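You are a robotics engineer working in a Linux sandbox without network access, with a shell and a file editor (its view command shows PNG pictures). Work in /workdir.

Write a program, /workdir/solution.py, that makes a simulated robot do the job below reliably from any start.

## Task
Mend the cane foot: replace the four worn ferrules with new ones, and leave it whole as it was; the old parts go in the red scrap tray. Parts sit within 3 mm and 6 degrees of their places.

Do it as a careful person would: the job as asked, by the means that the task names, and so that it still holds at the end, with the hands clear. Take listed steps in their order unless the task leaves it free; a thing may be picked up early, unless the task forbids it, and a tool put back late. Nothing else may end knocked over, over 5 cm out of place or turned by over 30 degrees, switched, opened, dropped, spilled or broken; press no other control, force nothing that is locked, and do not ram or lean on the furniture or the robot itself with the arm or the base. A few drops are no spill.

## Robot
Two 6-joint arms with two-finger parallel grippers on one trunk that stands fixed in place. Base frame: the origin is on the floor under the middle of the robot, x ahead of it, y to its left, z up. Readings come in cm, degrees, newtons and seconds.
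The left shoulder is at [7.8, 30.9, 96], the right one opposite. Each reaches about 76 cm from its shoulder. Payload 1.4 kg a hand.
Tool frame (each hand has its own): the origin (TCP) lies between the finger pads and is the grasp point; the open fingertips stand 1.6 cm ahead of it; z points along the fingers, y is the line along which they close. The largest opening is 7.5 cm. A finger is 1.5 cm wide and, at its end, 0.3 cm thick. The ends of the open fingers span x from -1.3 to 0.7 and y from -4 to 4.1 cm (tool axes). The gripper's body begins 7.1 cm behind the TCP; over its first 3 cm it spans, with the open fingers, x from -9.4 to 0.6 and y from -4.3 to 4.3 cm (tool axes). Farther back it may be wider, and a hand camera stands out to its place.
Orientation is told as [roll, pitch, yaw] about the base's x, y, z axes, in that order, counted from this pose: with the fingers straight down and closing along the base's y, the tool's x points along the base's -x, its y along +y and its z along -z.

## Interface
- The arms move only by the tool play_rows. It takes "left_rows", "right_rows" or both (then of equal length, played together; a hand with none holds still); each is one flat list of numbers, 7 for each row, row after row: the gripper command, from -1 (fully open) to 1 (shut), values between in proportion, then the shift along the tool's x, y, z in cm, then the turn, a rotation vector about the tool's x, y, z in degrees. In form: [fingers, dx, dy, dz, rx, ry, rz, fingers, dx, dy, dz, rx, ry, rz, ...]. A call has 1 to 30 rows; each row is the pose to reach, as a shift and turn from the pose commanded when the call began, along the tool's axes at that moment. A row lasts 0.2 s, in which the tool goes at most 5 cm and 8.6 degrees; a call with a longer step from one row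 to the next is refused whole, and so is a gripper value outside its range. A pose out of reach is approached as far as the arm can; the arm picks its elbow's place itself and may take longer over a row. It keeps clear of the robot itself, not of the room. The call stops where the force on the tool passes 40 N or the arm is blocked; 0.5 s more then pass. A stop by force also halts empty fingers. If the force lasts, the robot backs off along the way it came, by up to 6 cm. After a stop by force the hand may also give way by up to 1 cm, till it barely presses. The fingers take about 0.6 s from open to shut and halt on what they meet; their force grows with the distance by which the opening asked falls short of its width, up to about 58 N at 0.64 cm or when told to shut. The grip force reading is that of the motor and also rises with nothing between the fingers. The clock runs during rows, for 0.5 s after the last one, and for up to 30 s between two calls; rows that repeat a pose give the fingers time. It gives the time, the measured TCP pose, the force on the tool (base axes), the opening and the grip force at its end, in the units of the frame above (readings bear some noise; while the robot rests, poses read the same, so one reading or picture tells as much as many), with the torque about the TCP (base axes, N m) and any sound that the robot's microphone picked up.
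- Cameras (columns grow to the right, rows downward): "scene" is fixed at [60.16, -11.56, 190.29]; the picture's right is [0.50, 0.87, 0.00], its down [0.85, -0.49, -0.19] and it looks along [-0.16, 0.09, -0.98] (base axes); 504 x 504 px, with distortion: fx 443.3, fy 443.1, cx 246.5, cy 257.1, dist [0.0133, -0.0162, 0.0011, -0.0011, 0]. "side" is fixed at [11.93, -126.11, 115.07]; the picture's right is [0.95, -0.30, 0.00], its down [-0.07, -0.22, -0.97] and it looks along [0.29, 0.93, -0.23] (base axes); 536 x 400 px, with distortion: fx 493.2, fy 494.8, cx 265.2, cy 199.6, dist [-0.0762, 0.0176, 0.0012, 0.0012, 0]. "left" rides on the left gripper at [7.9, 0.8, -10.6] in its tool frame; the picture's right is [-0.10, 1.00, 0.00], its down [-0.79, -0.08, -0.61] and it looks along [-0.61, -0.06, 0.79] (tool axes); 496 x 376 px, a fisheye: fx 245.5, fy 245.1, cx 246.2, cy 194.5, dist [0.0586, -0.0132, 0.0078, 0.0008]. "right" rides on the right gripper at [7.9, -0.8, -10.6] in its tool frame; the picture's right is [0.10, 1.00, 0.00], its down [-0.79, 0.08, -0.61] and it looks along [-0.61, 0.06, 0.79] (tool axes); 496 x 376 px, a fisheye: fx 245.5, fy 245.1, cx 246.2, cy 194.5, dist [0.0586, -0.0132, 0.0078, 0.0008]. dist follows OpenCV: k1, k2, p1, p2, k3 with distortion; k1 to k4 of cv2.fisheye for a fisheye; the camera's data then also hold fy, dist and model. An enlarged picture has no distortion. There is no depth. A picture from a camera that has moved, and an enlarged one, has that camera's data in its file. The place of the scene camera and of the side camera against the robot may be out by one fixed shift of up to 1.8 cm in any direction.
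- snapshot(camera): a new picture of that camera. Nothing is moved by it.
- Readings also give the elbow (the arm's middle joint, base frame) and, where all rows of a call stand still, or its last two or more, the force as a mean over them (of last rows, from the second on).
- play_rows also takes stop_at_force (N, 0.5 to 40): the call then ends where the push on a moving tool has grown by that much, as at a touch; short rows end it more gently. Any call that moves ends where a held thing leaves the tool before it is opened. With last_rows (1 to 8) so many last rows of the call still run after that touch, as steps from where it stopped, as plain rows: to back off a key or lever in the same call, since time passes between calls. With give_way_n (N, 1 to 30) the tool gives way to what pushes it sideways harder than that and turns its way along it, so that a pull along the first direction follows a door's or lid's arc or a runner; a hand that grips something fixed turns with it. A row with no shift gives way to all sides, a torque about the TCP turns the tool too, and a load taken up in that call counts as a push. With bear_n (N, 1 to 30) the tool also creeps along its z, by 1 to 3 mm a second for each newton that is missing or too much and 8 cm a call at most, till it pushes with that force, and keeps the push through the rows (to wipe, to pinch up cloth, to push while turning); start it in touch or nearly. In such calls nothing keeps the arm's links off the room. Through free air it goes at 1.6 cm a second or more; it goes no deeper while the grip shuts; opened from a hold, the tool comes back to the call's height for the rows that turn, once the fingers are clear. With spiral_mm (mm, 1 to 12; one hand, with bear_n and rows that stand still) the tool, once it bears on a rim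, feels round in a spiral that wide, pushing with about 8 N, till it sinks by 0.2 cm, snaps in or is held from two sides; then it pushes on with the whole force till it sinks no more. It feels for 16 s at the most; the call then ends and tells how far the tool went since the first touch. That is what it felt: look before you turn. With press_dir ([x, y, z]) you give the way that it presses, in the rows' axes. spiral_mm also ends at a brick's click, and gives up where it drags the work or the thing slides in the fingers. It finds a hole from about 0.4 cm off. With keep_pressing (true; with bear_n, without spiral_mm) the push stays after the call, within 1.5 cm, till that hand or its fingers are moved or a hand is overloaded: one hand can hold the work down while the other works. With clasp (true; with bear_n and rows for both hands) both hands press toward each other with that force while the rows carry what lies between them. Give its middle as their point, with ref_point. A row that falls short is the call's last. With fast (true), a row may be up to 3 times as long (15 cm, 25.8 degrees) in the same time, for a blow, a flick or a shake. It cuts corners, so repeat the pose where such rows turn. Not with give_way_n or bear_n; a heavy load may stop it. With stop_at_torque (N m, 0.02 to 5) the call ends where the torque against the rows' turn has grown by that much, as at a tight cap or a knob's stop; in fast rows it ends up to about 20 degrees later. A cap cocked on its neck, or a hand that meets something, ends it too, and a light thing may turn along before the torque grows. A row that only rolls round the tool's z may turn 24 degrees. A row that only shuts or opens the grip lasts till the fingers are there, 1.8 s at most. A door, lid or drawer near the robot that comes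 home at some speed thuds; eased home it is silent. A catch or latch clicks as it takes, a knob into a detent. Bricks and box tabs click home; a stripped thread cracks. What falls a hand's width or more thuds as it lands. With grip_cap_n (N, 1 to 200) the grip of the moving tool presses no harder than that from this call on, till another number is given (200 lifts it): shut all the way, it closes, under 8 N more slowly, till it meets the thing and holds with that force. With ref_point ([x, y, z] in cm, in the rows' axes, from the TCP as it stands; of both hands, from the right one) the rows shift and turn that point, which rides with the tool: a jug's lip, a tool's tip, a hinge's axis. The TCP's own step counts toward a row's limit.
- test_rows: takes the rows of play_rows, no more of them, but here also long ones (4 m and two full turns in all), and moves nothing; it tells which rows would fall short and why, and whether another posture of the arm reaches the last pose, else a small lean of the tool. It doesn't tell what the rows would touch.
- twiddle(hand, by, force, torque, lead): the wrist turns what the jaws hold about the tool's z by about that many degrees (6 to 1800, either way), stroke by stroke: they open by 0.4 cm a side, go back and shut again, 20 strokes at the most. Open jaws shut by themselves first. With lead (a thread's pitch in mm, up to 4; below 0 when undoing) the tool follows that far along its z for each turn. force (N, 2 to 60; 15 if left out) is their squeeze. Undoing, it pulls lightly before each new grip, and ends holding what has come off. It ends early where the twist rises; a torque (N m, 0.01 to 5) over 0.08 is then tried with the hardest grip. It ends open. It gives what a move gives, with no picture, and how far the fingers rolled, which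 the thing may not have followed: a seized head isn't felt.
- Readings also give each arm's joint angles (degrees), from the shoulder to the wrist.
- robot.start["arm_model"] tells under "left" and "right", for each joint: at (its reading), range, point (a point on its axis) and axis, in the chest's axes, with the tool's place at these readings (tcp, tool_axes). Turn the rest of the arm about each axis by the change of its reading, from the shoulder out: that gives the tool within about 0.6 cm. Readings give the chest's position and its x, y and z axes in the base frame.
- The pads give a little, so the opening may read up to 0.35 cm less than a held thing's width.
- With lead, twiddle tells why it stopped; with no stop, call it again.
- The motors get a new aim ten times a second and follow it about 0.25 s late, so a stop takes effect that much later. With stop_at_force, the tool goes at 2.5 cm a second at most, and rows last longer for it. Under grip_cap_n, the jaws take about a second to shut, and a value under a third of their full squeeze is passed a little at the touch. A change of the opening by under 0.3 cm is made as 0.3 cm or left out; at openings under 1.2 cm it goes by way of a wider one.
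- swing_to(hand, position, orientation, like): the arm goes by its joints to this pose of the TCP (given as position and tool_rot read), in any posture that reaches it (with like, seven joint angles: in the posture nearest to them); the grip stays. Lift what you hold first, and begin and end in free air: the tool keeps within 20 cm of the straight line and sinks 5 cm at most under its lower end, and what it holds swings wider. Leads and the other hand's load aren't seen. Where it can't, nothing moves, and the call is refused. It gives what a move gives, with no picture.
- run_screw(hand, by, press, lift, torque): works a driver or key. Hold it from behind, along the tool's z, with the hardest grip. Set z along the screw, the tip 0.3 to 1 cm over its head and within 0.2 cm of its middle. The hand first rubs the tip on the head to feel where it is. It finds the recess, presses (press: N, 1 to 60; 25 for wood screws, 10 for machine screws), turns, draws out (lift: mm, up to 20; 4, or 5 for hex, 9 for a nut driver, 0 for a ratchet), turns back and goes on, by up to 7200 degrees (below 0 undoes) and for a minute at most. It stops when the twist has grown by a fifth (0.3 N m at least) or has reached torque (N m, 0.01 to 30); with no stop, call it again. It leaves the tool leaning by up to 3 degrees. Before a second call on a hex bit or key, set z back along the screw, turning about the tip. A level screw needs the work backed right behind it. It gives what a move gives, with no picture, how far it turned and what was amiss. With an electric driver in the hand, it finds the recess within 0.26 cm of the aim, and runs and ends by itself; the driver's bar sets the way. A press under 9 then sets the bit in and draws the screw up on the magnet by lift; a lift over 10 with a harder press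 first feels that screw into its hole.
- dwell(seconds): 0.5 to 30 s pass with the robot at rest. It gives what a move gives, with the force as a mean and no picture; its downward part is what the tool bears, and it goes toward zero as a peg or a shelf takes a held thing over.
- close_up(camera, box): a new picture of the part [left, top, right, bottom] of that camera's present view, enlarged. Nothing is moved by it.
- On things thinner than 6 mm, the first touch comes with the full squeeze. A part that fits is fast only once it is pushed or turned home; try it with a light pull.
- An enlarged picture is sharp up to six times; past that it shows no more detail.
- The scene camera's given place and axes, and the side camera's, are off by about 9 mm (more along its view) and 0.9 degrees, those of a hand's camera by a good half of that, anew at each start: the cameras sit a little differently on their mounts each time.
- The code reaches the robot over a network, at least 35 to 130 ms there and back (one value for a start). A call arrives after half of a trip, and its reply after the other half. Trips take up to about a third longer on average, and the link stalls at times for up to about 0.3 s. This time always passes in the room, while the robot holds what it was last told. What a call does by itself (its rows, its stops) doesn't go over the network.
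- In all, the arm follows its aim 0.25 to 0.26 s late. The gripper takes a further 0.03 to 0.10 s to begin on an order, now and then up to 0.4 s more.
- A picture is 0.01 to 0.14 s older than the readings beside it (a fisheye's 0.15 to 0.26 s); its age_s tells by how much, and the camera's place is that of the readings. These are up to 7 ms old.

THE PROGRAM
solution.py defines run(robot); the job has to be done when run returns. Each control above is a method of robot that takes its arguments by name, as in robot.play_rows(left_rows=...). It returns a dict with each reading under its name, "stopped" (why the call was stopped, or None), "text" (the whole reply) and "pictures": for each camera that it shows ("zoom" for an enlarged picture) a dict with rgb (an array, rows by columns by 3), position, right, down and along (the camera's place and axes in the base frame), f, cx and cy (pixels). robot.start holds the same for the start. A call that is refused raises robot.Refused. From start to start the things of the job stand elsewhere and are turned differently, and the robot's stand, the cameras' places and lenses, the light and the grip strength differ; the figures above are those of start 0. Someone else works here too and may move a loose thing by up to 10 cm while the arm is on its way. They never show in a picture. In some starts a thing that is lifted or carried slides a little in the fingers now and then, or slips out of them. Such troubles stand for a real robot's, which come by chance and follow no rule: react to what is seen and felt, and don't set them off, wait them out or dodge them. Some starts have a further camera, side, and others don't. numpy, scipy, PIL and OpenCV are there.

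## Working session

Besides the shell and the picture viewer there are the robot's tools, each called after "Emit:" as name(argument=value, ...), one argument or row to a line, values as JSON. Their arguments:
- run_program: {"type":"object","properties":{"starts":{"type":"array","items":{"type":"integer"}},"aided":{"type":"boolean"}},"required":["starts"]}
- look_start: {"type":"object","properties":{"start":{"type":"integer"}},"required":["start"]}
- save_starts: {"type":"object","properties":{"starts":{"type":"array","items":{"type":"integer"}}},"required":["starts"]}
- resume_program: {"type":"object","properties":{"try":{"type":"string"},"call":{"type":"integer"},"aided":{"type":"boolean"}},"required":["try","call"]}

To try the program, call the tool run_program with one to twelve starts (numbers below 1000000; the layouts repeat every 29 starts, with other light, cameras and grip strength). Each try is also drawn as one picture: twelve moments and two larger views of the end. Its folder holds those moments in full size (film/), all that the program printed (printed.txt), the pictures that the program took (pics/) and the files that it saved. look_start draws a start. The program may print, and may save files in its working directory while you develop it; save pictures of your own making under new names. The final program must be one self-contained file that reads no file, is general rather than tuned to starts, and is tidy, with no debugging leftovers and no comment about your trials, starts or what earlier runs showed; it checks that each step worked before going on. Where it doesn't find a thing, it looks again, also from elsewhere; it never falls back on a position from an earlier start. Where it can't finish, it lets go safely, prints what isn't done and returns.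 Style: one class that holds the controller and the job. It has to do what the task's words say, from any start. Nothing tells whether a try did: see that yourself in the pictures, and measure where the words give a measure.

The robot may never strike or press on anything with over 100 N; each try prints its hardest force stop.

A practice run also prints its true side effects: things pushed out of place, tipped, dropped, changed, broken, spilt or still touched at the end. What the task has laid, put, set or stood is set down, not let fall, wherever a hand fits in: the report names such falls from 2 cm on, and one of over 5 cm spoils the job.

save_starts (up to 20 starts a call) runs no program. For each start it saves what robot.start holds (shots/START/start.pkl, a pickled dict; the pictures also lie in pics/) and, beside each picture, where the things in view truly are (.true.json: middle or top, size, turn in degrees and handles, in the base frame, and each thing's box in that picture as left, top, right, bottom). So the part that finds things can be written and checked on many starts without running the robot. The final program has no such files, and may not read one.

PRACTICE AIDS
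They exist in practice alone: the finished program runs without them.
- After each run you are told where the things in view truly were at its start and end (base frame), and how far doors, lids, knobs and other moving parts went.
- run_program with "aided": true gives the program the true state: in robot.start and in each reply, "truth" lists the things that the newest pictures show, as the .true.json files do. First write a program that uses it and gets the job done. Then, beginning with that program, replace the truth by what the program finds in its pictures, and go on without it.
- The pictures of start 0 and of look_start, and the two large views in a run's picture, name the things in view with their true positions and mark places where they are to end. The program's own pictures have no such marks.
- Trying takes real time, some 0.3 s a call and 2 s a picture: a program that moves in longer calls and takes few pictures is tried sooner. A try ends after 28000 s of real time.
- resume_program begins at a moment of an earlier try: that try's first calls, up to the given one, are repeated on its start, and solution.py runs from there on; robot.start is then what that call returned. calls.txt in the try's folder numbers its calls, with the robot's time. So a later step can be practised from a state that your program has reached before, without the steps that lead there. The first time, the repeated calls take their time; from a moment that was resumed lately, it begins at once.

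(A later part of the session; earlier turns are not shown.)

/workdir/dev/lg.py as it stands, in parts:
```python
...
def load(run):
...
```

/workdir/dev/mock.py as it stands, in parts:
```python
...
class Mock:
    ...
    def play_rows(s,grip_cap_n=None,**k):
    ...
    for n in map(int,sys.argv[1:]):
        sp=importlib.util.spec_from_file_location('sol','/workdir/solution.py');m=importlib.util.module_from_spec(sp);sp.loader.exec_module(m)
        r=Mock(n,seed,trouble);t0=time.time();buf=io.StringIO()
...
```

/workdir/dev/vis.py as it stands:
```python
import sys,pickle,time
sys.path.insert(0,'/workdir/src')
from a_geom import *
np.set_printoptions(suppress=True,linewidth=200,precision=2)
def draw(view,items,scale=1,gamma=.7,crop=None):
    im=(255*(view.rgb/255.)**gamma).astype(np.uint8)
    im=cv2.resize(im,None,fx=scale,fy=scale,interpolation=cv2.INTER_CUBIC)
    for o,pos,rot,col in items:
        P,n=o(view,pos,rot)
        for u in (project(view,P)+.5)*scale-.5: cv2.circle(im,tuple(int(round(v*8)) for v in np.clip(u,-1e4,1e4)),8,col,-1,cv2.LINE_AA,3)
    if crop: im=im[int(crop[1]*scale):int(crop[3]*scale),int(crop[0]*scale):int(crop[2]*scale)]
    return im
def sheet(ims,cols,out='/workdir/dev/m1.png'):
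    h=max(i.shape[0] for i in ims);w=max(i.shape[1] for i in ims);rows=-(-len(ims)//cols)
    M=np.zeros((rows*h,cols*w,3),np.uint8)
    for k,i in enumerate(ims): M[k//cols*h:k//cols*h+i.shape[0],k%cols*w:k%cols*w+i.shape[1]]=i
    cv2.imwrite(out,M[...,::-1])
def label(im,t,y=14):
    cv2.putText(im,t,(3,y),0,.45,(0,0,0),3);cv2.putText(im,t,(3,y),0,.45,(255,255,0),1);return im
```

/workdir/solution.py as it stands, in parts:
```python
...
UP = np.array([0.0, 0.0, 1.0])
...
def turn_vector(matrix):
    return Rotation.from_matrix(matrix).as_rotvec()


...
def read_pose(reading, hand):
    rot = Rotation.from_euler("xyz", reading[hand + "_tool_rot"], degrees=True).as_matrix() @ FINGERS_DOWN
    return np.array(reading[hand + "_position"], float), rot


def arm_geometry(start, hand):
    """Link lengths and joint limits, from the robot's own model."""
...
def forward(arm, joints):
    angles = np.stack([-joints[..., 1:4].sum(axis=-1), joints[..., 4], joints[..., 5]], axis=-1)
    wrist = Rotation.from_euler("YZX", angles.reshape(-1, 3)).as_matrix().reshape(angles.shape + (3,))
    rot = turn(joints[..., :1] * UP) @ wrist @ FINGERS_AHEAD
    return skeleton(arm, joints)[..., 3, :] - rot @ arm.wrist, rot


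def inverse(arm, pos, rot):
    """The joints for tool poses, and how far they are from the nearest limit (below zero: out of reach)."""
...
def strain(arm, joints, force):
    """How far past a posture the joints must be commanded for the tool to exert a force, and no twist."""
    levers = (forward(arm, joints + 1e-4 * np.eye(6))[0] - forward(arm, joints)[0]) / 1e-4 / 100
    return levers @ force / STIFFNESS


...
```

View /workdir/dev/m1.png

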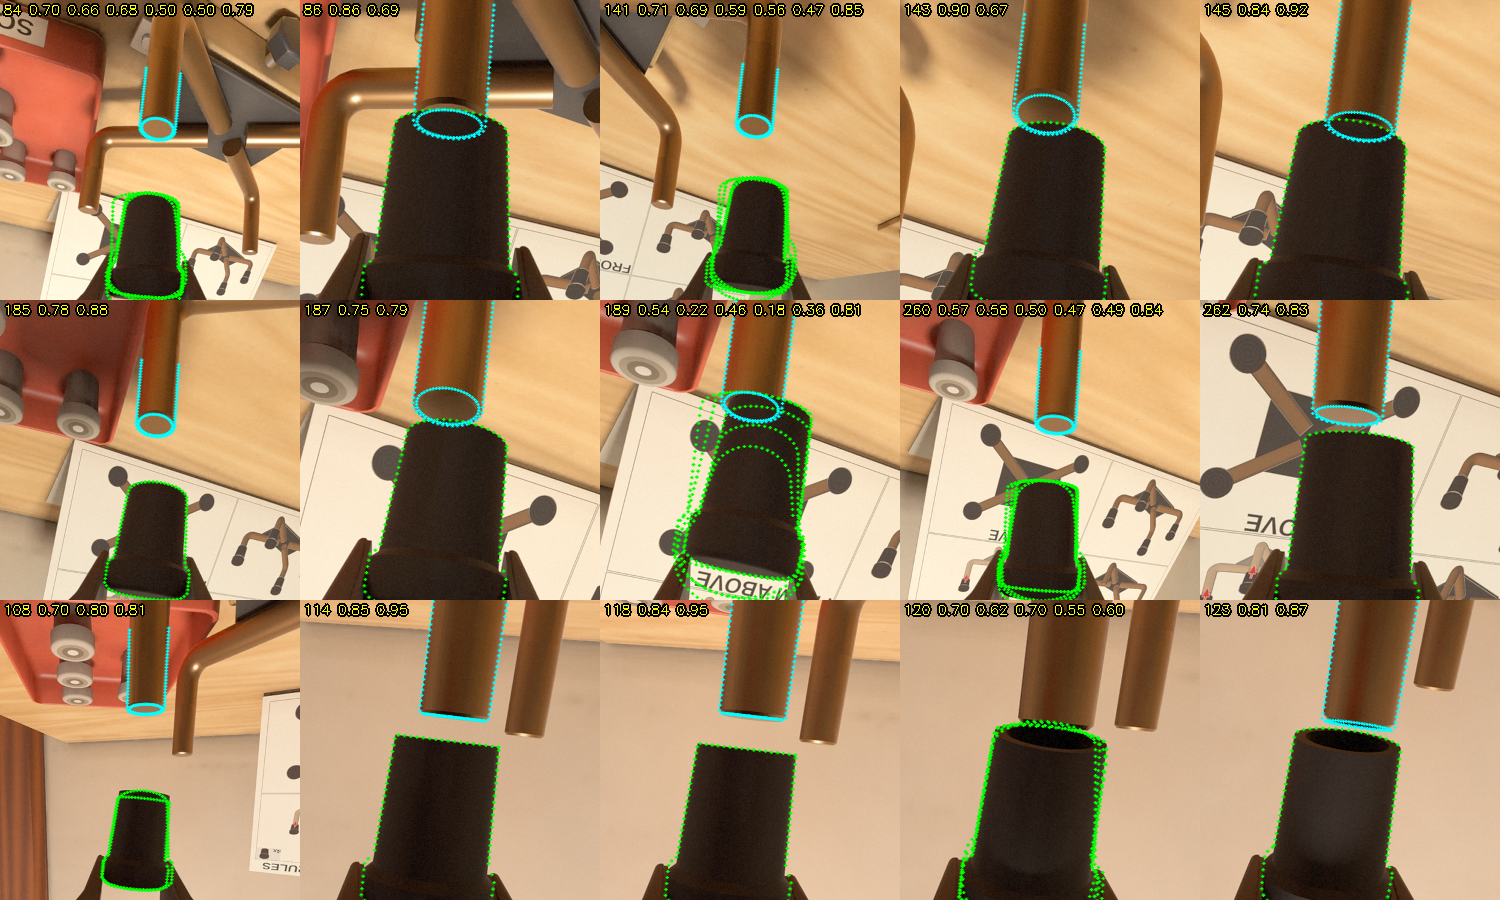

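```bash
cd /workdir && sed -n '/^survey/,$p' runs/010_start4/printed.txt | grep -v "loose#" | cut -c1-170 | head -40; sed -n '/^survey/,$p' runs/010_start4/printed.txt | grep "loose#" | awk '{print $1,$2,$4,$5,$6,$7}' | tr '\n' '|' | cut -c1-2500; echo; grep -n "" runs/010_start4/calls.txt | sed -n '100,112p' | cut -c1-300
```

```text
survey #52 t93
    53 t96 l at [ 22.72  16.11 103.04] t 20 az -40 miss [0.12 0.01 0.48] F [3.8, -0.3, 3.1] w 4.98
      tray#54 namespace(pos=array([56.01, 31.82, 73.79]), yaw=np.float64(2.7040528097126666), share=0.8469945355191257)
      leg bare
      leg bare
      leg bare
      leg worn
    69 t112 l at [ 21.27  45.04 101.77] t 16 az 46 miss [-0.05 -0.3  -0.79] F [-1.2, -2.9, -3.2] w 4.98
   loose [([23.7, 62.6, 75.3], 'new'), ([22.1, 46.0, 75.3], 'new'), ([52.5, 35.8, 75.8], 'worn'), ([57.8, 33.7, 75.8], 'worn'), ([62.1, 29.6, 75.8], 'worn'), ([9.0, 57.3,
pull_off #73 t112 [61.01 16.53 84.19]
    74 t118 l at [60.43 16.34 90.81] t 33 az -16 miss [-0.15 -0.3   0.27] F [-11.3, 2.1, -2.0] w 7.49
      fit#75 ferrule 0.90 at [61.08 16.29 84.04] d [ 0.07 -0.24 -0.15] axis [ 0.01 -0.05  1.  ]
    76 t120 l at [60.83 16.47 85.84] t 32 az -15 miss [0.16 0.13 0.44] F [-3.0, 1.1, 2.0] w 4.79
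    77 t121 l at [61.   16.27 85.94] t 33 az -15 miss [ 0.33 -0.07  0.54] F [-0.1, 1.0, 2.2] w 4.79 touch
      STOP 79 stopped in row 20 (left hand): the arm was blocked; the commanded pose is now the measured one []
    79 t127 l at [61.03 16.04 86.11] t 33 az -15 miss [ -6.5    1.52 -16.67] F [3.6, -0.6, -2.7] w 3.08 touch
      STOP 80 stopped in row 19 (left hand): the arm was blocked; the commanded pose is now the measured one []
    80 t132 l at [61.03 16.09 86.11] t 33 az -15 miss [ -7.33   1.7  -23.09] F [2.9, -0.1, -2.9] w 3.08 touch
      STOP 81 stopped in row 19 (left hand): the arm was blocked; the commanded pose is now the measured one []
    81 t136 l at [61.06 16.12 86.12] t 33 az -15 miss [ -7.35   1.65 -29.73] F [2.1, -0.4, -3.0] w 3.08 touch
    82 t137 l at [60.96 15.96 85.91] t 33 az -15 miss [ 0.02 -0.06  0.03] F [-10.2, 3.3, -1.4] w 3.08 touch
Trouble: a worn ferrule doesn't come off
recover #82 t137
    84 t140 l at [60.96 15.92 90.08] t 33 az -15 miss [ 0.04 -0.03  0.08] F [0.1, 0.9, -3.7] w 4.98 touch
survey #84 t140
    85 t143 l at [ 22.81  16.28 103.16] t 20 az -40 miss [0.21 0.18 0.6 ] F [3.9, -0.4, 3.9] w 4.98
      tray#86 namespace(pos=array([55.96, 31.78, 73.79]), yaw=np.float64(2.706523434583893), share=0.8527272727272728)
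      leg bare
      leg bare
      leg bare
      leg worn
    101 t157 l at [ 21.2   45.33 101.85] t 16 az 46 miss [-0.12 -0.01 -0.71] F [1.1, -1.7, 1.1] w 4.98
   loose [([23.7, 62.6, 75.3], 'new'), ([22.1, 46.0, 75.3], 'new'), ([52.5, 35.8, 75.8], 'worn'), ([57.8, 33.7, 75.8], 'worn'), ([62.1, 29.6, 75.8], 'worn'), ([9.0, 57.3,
pull_off #105 t157 [61.01 16.53 84.19]
    106 t163 l at [60.56 15.99 91.21] t 34 az -16 miss [-0.02 -0.65  0.67] F [-11.8, 2.9, -2.8] w 7.49
      fit#107 ferrule 0.90 at [61.1  16.37 84.02] d [ 0.09 -0.15 -0.17] axis [ 0.01 -0.05  1.  ]
    108 t165 l at [60.96 16.37 86.18] t 33 az -15 miss [ 0.27 -0.06  0.8 ] F [-2.4, 1.6, 2.4] w 4.79
    109 t166 l at [60.6  16.49 85.32] t 31 az -15 miss [-0.09  0.06 -0.06] F [-9.4, 3.9, -0.6] w 4.79 touch
      STOP 111 stopped in row 19 (left hand): the arm was blocked; the commanded pose is now the measured one []
    111 t173 l at [60.53 16.18 85.44] t 31 az -15 miss [ -6.53   1.54 -16.05] F [2.8, -0.5, -1.5] w 3.06 touch
loose#56 0.97 [23.67 62.68 75.18] d|loose#57 0.96 [22.05 45.96 75.32] d|loose#58 0.96 [52.57 36.03 75.39] d|loose#58 0.97 [57.92 33.88 75.42] d|loose#59 0.96 [62.24 29.79 75.39] d|loose#60 0.96 [23.59 63.22 74.37] d|loose#61 0.38 [29.18 29.64 75.46] d|loose#62 0.96 [23.72 62.26 75.78] d|loose#63 0.46 [55.11 12.85 74.94] d|loose#64 0.39 [46.94 61.39 75.37] d|loose#65 0.45 [72.91 34.33 75.62] d|loose#66 0.35 [62.68 44.99 75.58] d|loose#67 0.41 [69.89 37.43 75.52] d|loose#68 0.26 [26.7 99.1 75.59] d|loose#71 0.95 [ 8.85 57.61 75.41]|loose#72 0.96 [29.01 30.23 74.84] d|loose#73 0.50 [13.32 47.38 75.05] d|loose#88 0.97 [23.68 62.68 75.19] d|loose#89 0.96 [22.05 45.98 75.29] d|loose#90 0.96 [52.57 36.02 75.42] d|loose#90 0.97 [57.91 33.88 75.42] d|loose#91 0.96 [62.24 29.78 75.41] d|loose#92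 0.95 [23.6 63.23 74.34] d|loose#93 0.29 [29.26 29.58 75.44] d|loose#94 0.96 [23.73 62.3 75.74] d|loose#95 0.45 [55.14 12.86 74.98] d|loose#96 0.40 [46.93 61.4 75.37] d|loose#97 0.44 [72.89 34.34 75.63] d|loose#98 0.38 [63.4 44.29 75.44] d|loose#99 0.39 [69.95 37.37 75.54] d|loose#100 0.26 [26.79 99.16 75.62] d|loose#103 0.93 [ 8.84 57.65 75.35]|loose#104 0.96 [29.01 30.2 74.92] d|loose#105 0.48 [13.32 47.37 75.06] d|loose#122 0.97 [57.84 33.96 75.29] d|loose#122 0.96 [62.17 29.84 75.29] d|loose#123 0.58 [23.2 63.49 74.76] d|loose#124 0.96 [52.49 36.06 75.38] d|loose#125 0.46 [54.91 11.98 74.8 ]|loose#126 0.97 [53.37 28.4 75.47] d|loose#127 0.39 [46.94 61.38 75.37] d|loose#128 0.44 [72.91 34.39 75.54] d|loose#129 0.38 [63.39 44.3 75.43] d|loose#130 0.26 [26.63 99.06 75.57] d|loose#131 0.37 [70.01 37.38 75.53] d|loose#134 0.59 [23.32 63.1 74.71] d|loose#135 0.44 [55.12 12.79 75.08] d|loose#136 0.45 [72.92 34.35 75.58] d|loose#137 0.39 [46.93 61.39 75.4 ]|loose#138 0.35 [62.69 44.98 75.6 ]|loose#139 0.38 [69.99 37.36 75.58] d|loose#140 0.25 [26.74 99.11 75.61] d|loose#143 0.97 [23.61 62.96 74.83] d|loose#144 0.44 [54.88 11.95 74.87] d|loose#145 0.44 [72.92 34.37 75.56] d|loose#146 0.36 [46.92 61.35 75.38] d|loose#147 0.36 [62.69 44.99 75.59] d|loose#148 0.25 [26.64 99.07 75.56] d|loose#149 0.38 [69.98 37.36 75.58] d|loose#152 0.94 [53.66 36.77 76.17] d|loose#153 0.37 [46.64 24.84 75.2 ]|loose#154 0.84 [65.8 30.44 74.95] d|loose#154 0.40 [76.93 34.99 74.97] d|loose#157 0.95 [53.65 37.06 76.12] d|loose#157 0.95 [58.9 34.72 76.14] d|loose#158 0.36 [46.53 25.1 75.43] d|loose#159 0.41 [76.87 35.41 74.96] d|loose#162 0.93 [54.52 37.2 75.06] d|loose#162 0.52 [46.52 24.62 75.55] d|loos

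100:100 153.2 s close_up
101:101 157.3 s play_rows
102:102 157.4 s snapshot
103:103 157.6 s close_up
104:104 158.2 s close_up
105:105 158.8 s close_up
106:106 163.3 s play_rows
107:107 163.4 s close_up
108:108 165.4 s play_rows
109:109 166.4 s play_rows
110:110 168.2 s play_rows
111:111 173.1 s play_rows
112:112 177.4 s play_rows
```

```bash
cd /workdir && sed -n '/^register/,/^survey/p' runs/010_start4/printed.txt | grep -A14 "pull_off" | tail -22 | cut -c1-170;  sed -n '/^pull_off #105/,$p' runs/010_start4/printed.txt | grep -v "loose#" | cut -c1-170 | sed -n '8,36p'; python - <<'EOF'
import sys;sys.path.insert(0,'/workdir/dev')
from lg import *
np.set_printoptions(suppress=True,linewidth=200,precision=1)
V,F,P=load('010_start4')
for p in P:
    if p[1] in (45,46,47,48,78,79,80,81,110,111,112,113,114) or 149<p[1]<166: print(p[1],p[2],len(p[3]),np.degrees(p[3][0]),np.degrees(p[3][-1]),np.degrees(p[4]),p[5][p[2]+'_force'],p[5]['stopped'])
EOF
```

```text
    36 t58 l at [ 57.98   5.18 102.52] t 51 az -21 miss [-0.21  0.01  0.21] F [3.0, -1.4, -1.4] w 3.08 touch
    37 t61 l at [ 51.08   8.49 101.38] t 23 az -23 miss [ 0.32  0.03 -0.27] F [1.2, 0.1, -0.3] w 3.08 touch
scrap #37 t61
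    38 t65 l at [61.05 29.72 83.5 ] t 29 az -29 miss [-0.28  0.39 -0.17] F [-0.6, 0.0, 1.7] w 3.08
      tray moved False
    40 t67 l at [61.47 29.24 77.67] t 30 az -30 miss [ 0.14 -0.09  0.2 ] F [-0.1, 1.1, 2.8] w 3.08 touch
    42 t70 l at [61.62 28.93 83.74] t 30 az -30 miss [ 0.09 -0.28  0.04] F [-0.3, 0.6, -2.6] w 4.18
pull_off #42 t70 [61.01 16.53 84.19]
    43 t72 l at [60.53 16.3  90.46] t 33 az -16 miss [-0.05 -0.34 -0.08] F [12.7, -3.4, 1.7] w 7.49
      fit#44 ferrule 0.89 at [61.02 16.33 84.13] d [ 0.01 -0.19 -0.06] axis [ 0.   -0.04  1.  ]
    45 t74 l at [60.57 16.61 85.61] t 32 az -15 miss [-0.03  0.22  0.13] F [-1.9, 0.6, 1.8] w 4.79
      STOP 47 stopped in row 20 (left hand): the arm was blocked; the commanded pose is now the measured one []
    47 t80 l at [60.58 16.19 85.77] t 33 az -15 miss [ -6.6    1.53 -16.37] F [3.2, -0.5, -1.8] w 3.08 touch
      STOP 48 stopped in row 19 (left hand): the arm was blocked; the commanded pose is now the measured one []
    48 t84 l at [60.56 16.29 85.76] t 33 az -15 miss [ -7.52   1.8  -22.69] F [1.3, -0.1, -2.9] w 3.08 touch
      STOP 49 stopped in row 19 (left hand): the arm was blocked; the commanded pose is now the measured one []
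    49 t89 l at [60.6  16.27 85.83] t 33 az -15 miss [ -7.62   1.75 -29.16] F [4.1, -1.0, -3.3] w 3.08 touch
    50 t90 l at [60.55 16.25 85.61] t 33 az -15 miss [0.02 0.04 0.04] F [-7.8, 1.6, 0.4] w 3.08 touch
Trouble: a worn ferrule doesn't come off
recover #50 t90
    52 t93 l at [60.63 16.1  89.96] t 33 az -15 miss [ 0.12 -0.11  0.29] F [-0.3, 0.5, -3.8] w 4.98 touch
survey #52 t93
      STOP 112 stopped in row 19 (left hand): the arm was blocked; the commanded pose is now the measured one ['heard: pop']
    112 t177 l at [63.15 15.57 92.19] t 42 az -15 miss [ -4.85   1.11 -15.47] F [-8.3, 2.5, 4.4] w 3.06 touch
    113 t179 l at [60.8  16.04 87.72] t 29 az -15 miss [ 0.32 -0.13 -4.47] F [-8.8, 2.4, -1.4] w 3.06 touch
scrap #113 t179
    114 t185 l at [54.01 29.65 79.  ] t 10 az -30 miss [-3.52  0.79 -4.83] F [0.0, -0.9, 2.1] w 3.08
      tray moved False
    116 t187 l at [53.29 29.75 77.54] t 11 az -29 miss [-4.24  0.89 -0.09] F [2.2, 0.5, 17.3] w 3.08 touch
    118 t191 l at [52.2  29.79 78.94] t 7 az -28 miss [-1.08  0.13 -4.78] F [5.5, -1.2, -6.1] w 4.16
survey #118 t191
    119 t194 l at [ 31.74  15.81 106.02] t 9 az -38 miss [ 9.14 -0.29  3.46] F [3.2, -0.8, 3.7] w 4.16
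      tray#120 namespace(pos=array([55.89, 31.81, 73.79]), yaw=np.float64(2.6882986380885567), share=0.8395061728395061)
      leg bare
      leg bare
    132 t204 l at [ 31.64  15.82 105.92] t 9 az -38 miss [ 10.32 -29.52   3.36] F [0.9, 0.6, 0.5] w 4.16
    141 t210 l at [ 31.27  15.28 105.93] t 9 az -39 miss [  9.95 -30.06   3.37] F [-1.4, 2.2, -2.8] w 4.16
    150 t215 l at [ 30.78  14.52 105.92] t 9 az -41 miss [-2.8   7.64  6.13] F [-1.7, 2.2, -1.8] w 4.16
    155 t219 l at [ 30.96  14.8  105.94] t 9 az -41 miss [-11.04 -15.22   6.15] F [0.4, -2.7, 1.3] w 4.16
    160 t223 l at [ 30.63  14.77 106.06] t 9 az -42 miss [ -2.95 -38.39   6.27] F [6.0, -1.7, 4.0] w 4.16
   loose [([57.7, 33.7, 75.8], 'worn'), ([62.0, 29.6, 75.8], 'worn'), ([52.4, 35.9, 75.8], 'worn'), ([53.3, 28.2, 76.1], 'worn'), ([23.7, 62.6, 75.3], 'new'), ([64.7, 30.
fetch #163 t223 [23.65 62.62 75.32] [40.51 20.08 84.19]
plan_pick #163 t223 [23.65 62.62 75.32] [40.51 20.08 84.19]
   -> left hold [0.79 0.   1.69] [-0.71 -0.   -0.71] cpu 2.7
    164 t229 l at [ 27.47  12.74 106.88] t 11 az -49 miss [  3.24 -48.37  25.64] F [2.6, -2.2, 4.8] w 7.47
Trouble: a ferrule is not where it was seen
recover #165 t229
survey #165 t229
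Trouble: row 10 steps farther than a row can; nothing moved
recover #165 t229
survey #165 t229
45 left 6 [-14.1  42.6 -44.6 -54.3  -0.1   0.6] [-14.8  38.3 -50.4 -46.7   2.4   2. ] [-14.4  39.7 -50.1 -47.4   1.8   1.3] [-1.9, 0.6, 1.8] None
46 left 2 [-14.8  38.3 -50.4 -46.7   2.4   2. ] [-14.8  38.3 -50.4 -46.7   2.4   2. ] [-14.8  39.7 -50.3 -47.1   1.5   1.3] [-0.3, 0.1, 4.0] None
47 left 20 [-14.8  38.7 -50.2 -46.2   2.4   2. ] [-15.   50.7 -43.9 -33.7   2.7   2.1] [-14.8  39.9 -50.2 -47.1   1.6   1.3] [3.2, -0.5, -1.8] stopped in row 20 (left hand): the arm was blocked; the commanded pose is now the measured one
48 left 24 [-14.8  40.5 -49.9 -46.4   1.8   1.3] [-14.7  53.8 -42.  -29.6   2.9   2.2] [-14.7  40.2 -50.9 -46.5   1.6   1.3] [1.3, -0.1, -2.9] stopped in row 19 (left hand): the arm was blocked; the commanded pose is now the measured one
78 left 2 [-15.2  37.2 -48.8 -47.5   2.8   1.6] [-15.2  37.2 -48.8 -47.5   2.8   1.6] [-15.   39.1 -48.8 -47.5   2.1   1.4] [0.0, 0.6, 3.8] None
79 left 20 [-15.2  37.6 -48.5 -46.9   2.8   1.6] [-15.4  49.4 -41.8 -33.9   3.8   2.4] [-15.   39.3 -48.7 -47.5   2.1   1.5] [3.6, -0.6, -2.7] stopped in row 20 (left hand): the arm was blocked; the commanded pose is now the measured one
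80 left 24 [-15.1  39.4 -47.9 -46.9   2.7   1.7] [-15.2  52.5 -39.9 -29.7   4.1   2.4] [-15.   39.5 -49.  -47.2   2.2   1.5] [2.9, -0.1, -2.9] stopped in row 19 (left hand): the arm was blocked; the commanded pose is now the measured one
81 left 29 [-15.1  39.5 -48.2 -46.7   2.8   1.7] [-15.3  55.6 -37.9 -25.4   4.3   2.5] [-15.   39.6 -49.3 -46.8   2.3   1.5] [2.1, -0.4, -3.0] stopped in row 19 (left hand): the arm was blocked; the commanded pose is now the measured one
110 left 2 [-15.1  36.7 -47.7 -49.4   2.8   1.5] [-15.1  36.7 -47.7 -49.4   2.8   1.5] [-14.8  38.5 -48.4 -48.9   1.5   1.4] [-2.7, 0.8, 1.6] None
111 left 19 [-15.1  37.2 -47.5 -48.9   2.8   1.5] [-15.3  48.1 -42.  -36.2   3.3   2. ] [-14.8  38.7 -48.4 -48.8   1.5   1.4] [2.8, -0.5, -1.5] stopped in row 19 (left hand): the arm was blocked; the commanded pose is now the measured one
112 left 23 [-15.1  38.3 -47.9 -48.3   2.4   1.4] [-15.2  51.2 -40.1 -32.2   3.5   2.1] [-14.8  44.2 -47.4 -44.7   1.7   1.4] [-8.3, 2.5, 4.4] stopped in row 19 (left hand): the arm was blocked; the commanded pose is now the measured one
113 left 5 [-15.1  42.  -45.1 -48.2   2.4   1.3] [-15.2  37.7 -33.7 -64.6   2.1   1.6] [-14.9  35.  -35.6 -60.7   1.5   1.5] [-8.8, 2.4, -1.4] None
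114 left 25 [-15.3  43.1 -40.8 -64.8   1.9   1.1] [ -0.6  35.4 -46.3 -62.7  -9.1  28.4] [ -0.5  33.  -48.9 -66.   -7.   28.7] [0.0, -0.9, 2.1] None
150 left 17 [ 41.2 109.7 -93.9 -82.9   2.1  -1.7] [-40.4  66.  -55.1 -90.    3.2  -3.1] [ -30.4   80.5  -61.3 -101.3   -5.4    9.6] [-1.7, 2.2, -1.8] None
155 left 11 [-37.7  69.3 -56.2 -91.5   2.2  -1.1] [  0.8  65.1 -54.2 -89.1   4.1  -4. ] [ -29.7   80.5  -61.3 -101.2   -5.8   10.5] [0.4, -2.7, 1.3] None
160 left 18 [ -2.8  67.  -54.8 -89.9   3.4  -2.7] [ 41.4  64.2 -53.3 -88.2   5.   -4.9] [ -29.8   81.2  -61.9 -101.2   -6.3   11.2] [6.0, -1.7, 4.0] None
164 left 29 [ 37.7  65.1 -53.9 -88.4   4.7  -3.9] [  41.4   63.2 -119.3  -16.9   39.   109.8] [ -36.4   85.3  -64.5 -101.1   -7.    11.4] [2.6, -2.2, 4.8] None
```

```bash
cd /workdir && cp solution.py dev/solution_010.py && cat > dev/mkexp.py <<'EOF'
"""python dev/mkexp.py RUN call hand body.py -> solution.py for resume_program"""
import sys,re;sys.path.insert(0,'/workdir/dev')
from lg import *
run,call,hand,body=sys.argv[1:5];call=int(call)
n=int(run.split('start')[1]);d=pickle.load(open(f'/workdir/shots/{n}/start.pkl','rb'));a=arm_geometry(d,hand)
V,F,P=load(run);aim=[p for p in P if p[1]<=call and p[2]==hand][-1][3][-1]
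src=''.join(re.sub(r'^from \w_\w+ import \*\n','',open(f'/workdir/src/{m}.py').read()) for m in('a_geom','b_arm','c_scene','d_plan'))
src+=f'''
np.set_printoptions(suppress=True,linewidth=200,precision=1)
H={hand!r}
arm=Record(base=np.array({a.base.tolist()}),shoulder={complex(a.shoulder)},links=np.array({a.links.tolist()}),wrist=np.array({a.wrist.tolist()}),limits=np.array({a.limits.tolist()}),aim=np.array({aim.tolist()}))
def play(robot,aims,g=1,show=True,**o):
    here,frame=forward(arm,arm.aim);pos,rot=forward(arm,np.array(aims))
    rows=np.c_[np.full(len(pos),g),(pos-here)@frame,np.degrees(turn_vector(frame.T@rot))]
    r=robot.play_rows(**{{H+'_rows':rows.ravel().tolist()}},**o);arm.joints=inverse(arm,*read_pose(r,H))[0];arm.aim=aims[-1];arm.r=r
    if show: print(r['t'],len(aims),'at',r[H+'_position'],'lead',np.degrees(arm.aim-arm.joints),'F',r[H+'_force'],'w',r[H+'_gripper_width'],r[H+'_finger_force'],r['stopped'],[l for l in r['text'].split('\\n') if 'heard' in l])
    if r['stopped']: arm.aim=arm.joints
    return r
'''+open(body).read()
open('/workdir/solution.py','w').write(src)
EOF
cat > /tmp/x1.py <<'EOF'
def run(robot):
    r=play(robot,[arm.aim]);print(r['text']);print(list(r.keys()))
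    q=arm.joints;q0=arm.aim
    def ramp(F,n,hold=1):
        goal=q0+strain(arm,q,F*UP);return play(robot,list(np.linspace(arm.aim,goal,n+1)[1:])+[goal]*hold)
    print('steps down')
    for F in(-10,-18,-24,-30,-36,-42):
        r=ramp(F,3)
        if r['stopped']: print(r['text']);break
    q0=arm.joints if r['stopped'] else q0
    ramp(0,10)
    print('steps up')
    for F in(10,18,22,26,30,34,38):
        r=ramp(F,3)
        if r['stopped'] or 'pop' in r['text']: print(r['text']);break
    r=play(robot,[arm.aim]*3)
    r=robot.swing_to(hand=H,position=r[H+'_position'],orientation=r[H+'_tool_rot'],like=r[H+'_joint angles']);print(r['text'])
EOF
python dev/mkexp.py 010_start4 46 left /tmp/x1.py && tail -5 solution.py | cut -c1-100
```

```text
    for F in(10,18,22,26,30,34,38):
        r=ramp(F,3)
        if r['stopped'] or 'pop' in r['text']: print(r['text']);break
    r=play(robot,[arm.aim]*3)
    r=robot.swing_to(hand=H,position=r[H+'_position'],orientation=r[H+'_tool_rot'],like=r[H+'_joint 
```

Emit:
resume_program(
  try="010_start4",
  call=46,
)

```text
start 4: the program ran to its end; ended at 91 s after 10 calls; force stops 0; side effects: quad worn is still touched; picture: runs/011_start4/film.png
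truly, at the start (base frame, cm): new ferrule middle [8.9, 57.0, 76.0], turned 89.0 degrees; new ferrule middle [23.6, 62.5, 75.4], turned -174.0 degrees; new ferrule middle [22.0, 45.8, 75.4], turned -53.0 degrees; new ferrule middle [28.9, 29.8, 75.4], turned -102.0 degrees; worn ferrule middle [40.3, 19.8, 84.4], turned -45.0 degrees; worn ferrule middle [48.8, 28.3, 84.4], turned -45.0 degrees; worn ferrule middle [52.3, 7.8, 84.4], turned -45.0 degrees; worn ferrule middle [60.8, 16.3, 84.4], turned -45.0 degrees; red scrap tray top [56.1, 31.7, 74.4], turned -115.0 degrees; peg board middle [15.0, 52.3, 75.3], turned -41.0 degrees; scrap tray middle [56.1, 31.7, 75.7], turned -115.0 degrees; cane leaflet middle [66.1, 53.9, 87.3], turned -46.0 degrees
truly, at the end (base frame, cm): new ferrule middle [8.9, 57.0, 76.0], turned 89.0 degrees; new ferrule middle [23.6, 62.5, 75.4], turned -174.0 degrees; new ferrule middle [22.0, 45.8, 75.4], turned -53.0 degrees; new ferrule middle [28.9, 29.8, 75.4], turned -102.0 degrees; worn ferrule middle [57.7, 33.4, 76.4], turned -45.0 degrees; worn ferrule middle [52.3, 35.5, 76.4], turned -30.0 degrees; worn ferrule middle [62.0, 29.3, 76.4], turned -52.0 degrees; worn ferrule middle [60.8, 16.3, 84.4], turned -45.0 degrees; red scrap tray top [56.1, 31.7, 74.4], turned -115.0 degrees; scrap tray middle [56.1, 31.7, 75.7], turned -115.0 degrees; cane leaflet middle [66.1, 53.9, 87.3], turned -46.0 degrees
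26.79, 121.1]
left joints allow a turn about the tool's z of: [120.0, -120.0]
chest position: [-0.02, 0.02, 95.99]
chest axes: [[1.0, 0.0, 0.0002], [0.0, 1.0, 0.0], [-0.0002, 0.0, 1.0]]
stops so far: 1
stopped in row 4 (left hand): the arm was blocked; the commanded pose is now the measured one
83.7 11 at [60.51, 16.17, 85.57] lead [ 0.  -0.1  0.1 -0.1 -0.   0. ] F [-0.8, 0.4, 2.3] w 3.08 51.0 None []
steps up
85.1 4 at [60.63, 16.14, 85.81] lead [0.  3.6 2.5 5.  0.3 0.1] F [-8.0, 2.2, -8.8] w 3.08 51.3 None []
86.6 4 at [60.75, 16.2, 86.01] lead [-0.1  6.6  4.3  9.1  0.4  0.2] F [-12.2, 3.7, -17.5] w 3.08 51.2 None []
88.5 4 at [60.55, 16.22, 85.71] lead [-0.   8.4  5.3 11.5  0.5  0.2] F [1.3, -0.1, -1.7] w 3.08 51.2 stopped in row 4 (left hand): the arm was blocked; the commanded pose is now the measured one []
t: 88.5
left_position: [60.55, 16.22, 85.71]
left_tool_rot: [2.2, -32.3, -16.2]
left_force: [1.3, -0.1, -1.7]
left_wrist_torque: [-0.04, 0.14, -0.04]
left_gripper_width: 3.08
left_finger_force: 51.2
left_joint angles: [14.7, 50.3, 0.0, 63.7, 33.6, 91.4, -1.3]
left_elbow: [27.61, 24.3, 112.88]
right_position: [24.4, -40.77, 102.3]
right_tool_rot: [0.6, -17.3, -31.3]
right_force: [0.1, 0.6, 0.2]
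right_wrist_torque: [0.02, -0.01, -0.01]
right_gripper_width: 7.5
right_finger_force: 0.0
right_joint angles: [-30.8, -18.2, 0.0, 109.5, 71.4, 89.6, 0.5]
right_elbow: [0.6, -26.79, 121.1]
left joints allow a turn about the tool's z of: [120.0, -120.0]
chest position: [0.01, 0.02, 95.99]
chest axes: [[1.0, 0.0, -0.0002], [0.0, 1.0, 0.0], [0.0002, 0.0, 1.0]]
stops so far: 2
stopped in row 4 (left hand): the arm was blocked; the commanded pose is now the measured one
89.7 3 at [60.53, 16.22, 85.66] lead [ 0.   0.1 -0.1  0.1 -0.   0. ] F [0.9, -0.3, -1.0] w 3.08 51.0 None []
t: 90.5
left_position: [60.53, 16.22, 85.65]
left_tool_rot: [2.2, -32.2, -16.2]
left_force: [0.7, 0.2, -1.0]
left_wrist_torque: [-0.05, 0.09, -0.03]
left_gripper_width: 3.08
left_finger_force: 50.8
left_joint angles: [14.7, 50.4, 0.0, 63.7, 33.6, 91.4, -1.3]
left_elbow: [27.61, 24.32, 112.79]
right_position: [24.4, -40.77, 102.3]
right_tool_rot: [0.6, -17.3, -31.3]
right_force: [0.9, 0.3, -0.4]
right_wrist_torque: [0.02, 0.0, -0.03]
right_gripper_width: 7.5
right_finger_force: 0.1
right_joint angles: [-30.8, -18.2, 0.0, 109.5, 71.4, 89.6, 0.5]
right_elbow: [0.6, -26.79, 121.1]
chest position: [-0.0, 0.02, 95.99]
chest axes: [[1.0, 0.0, 0.0], [0.0, 1.0, 0.0], [0.0, 0.0, 1.0]]
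stops so far: 2
```

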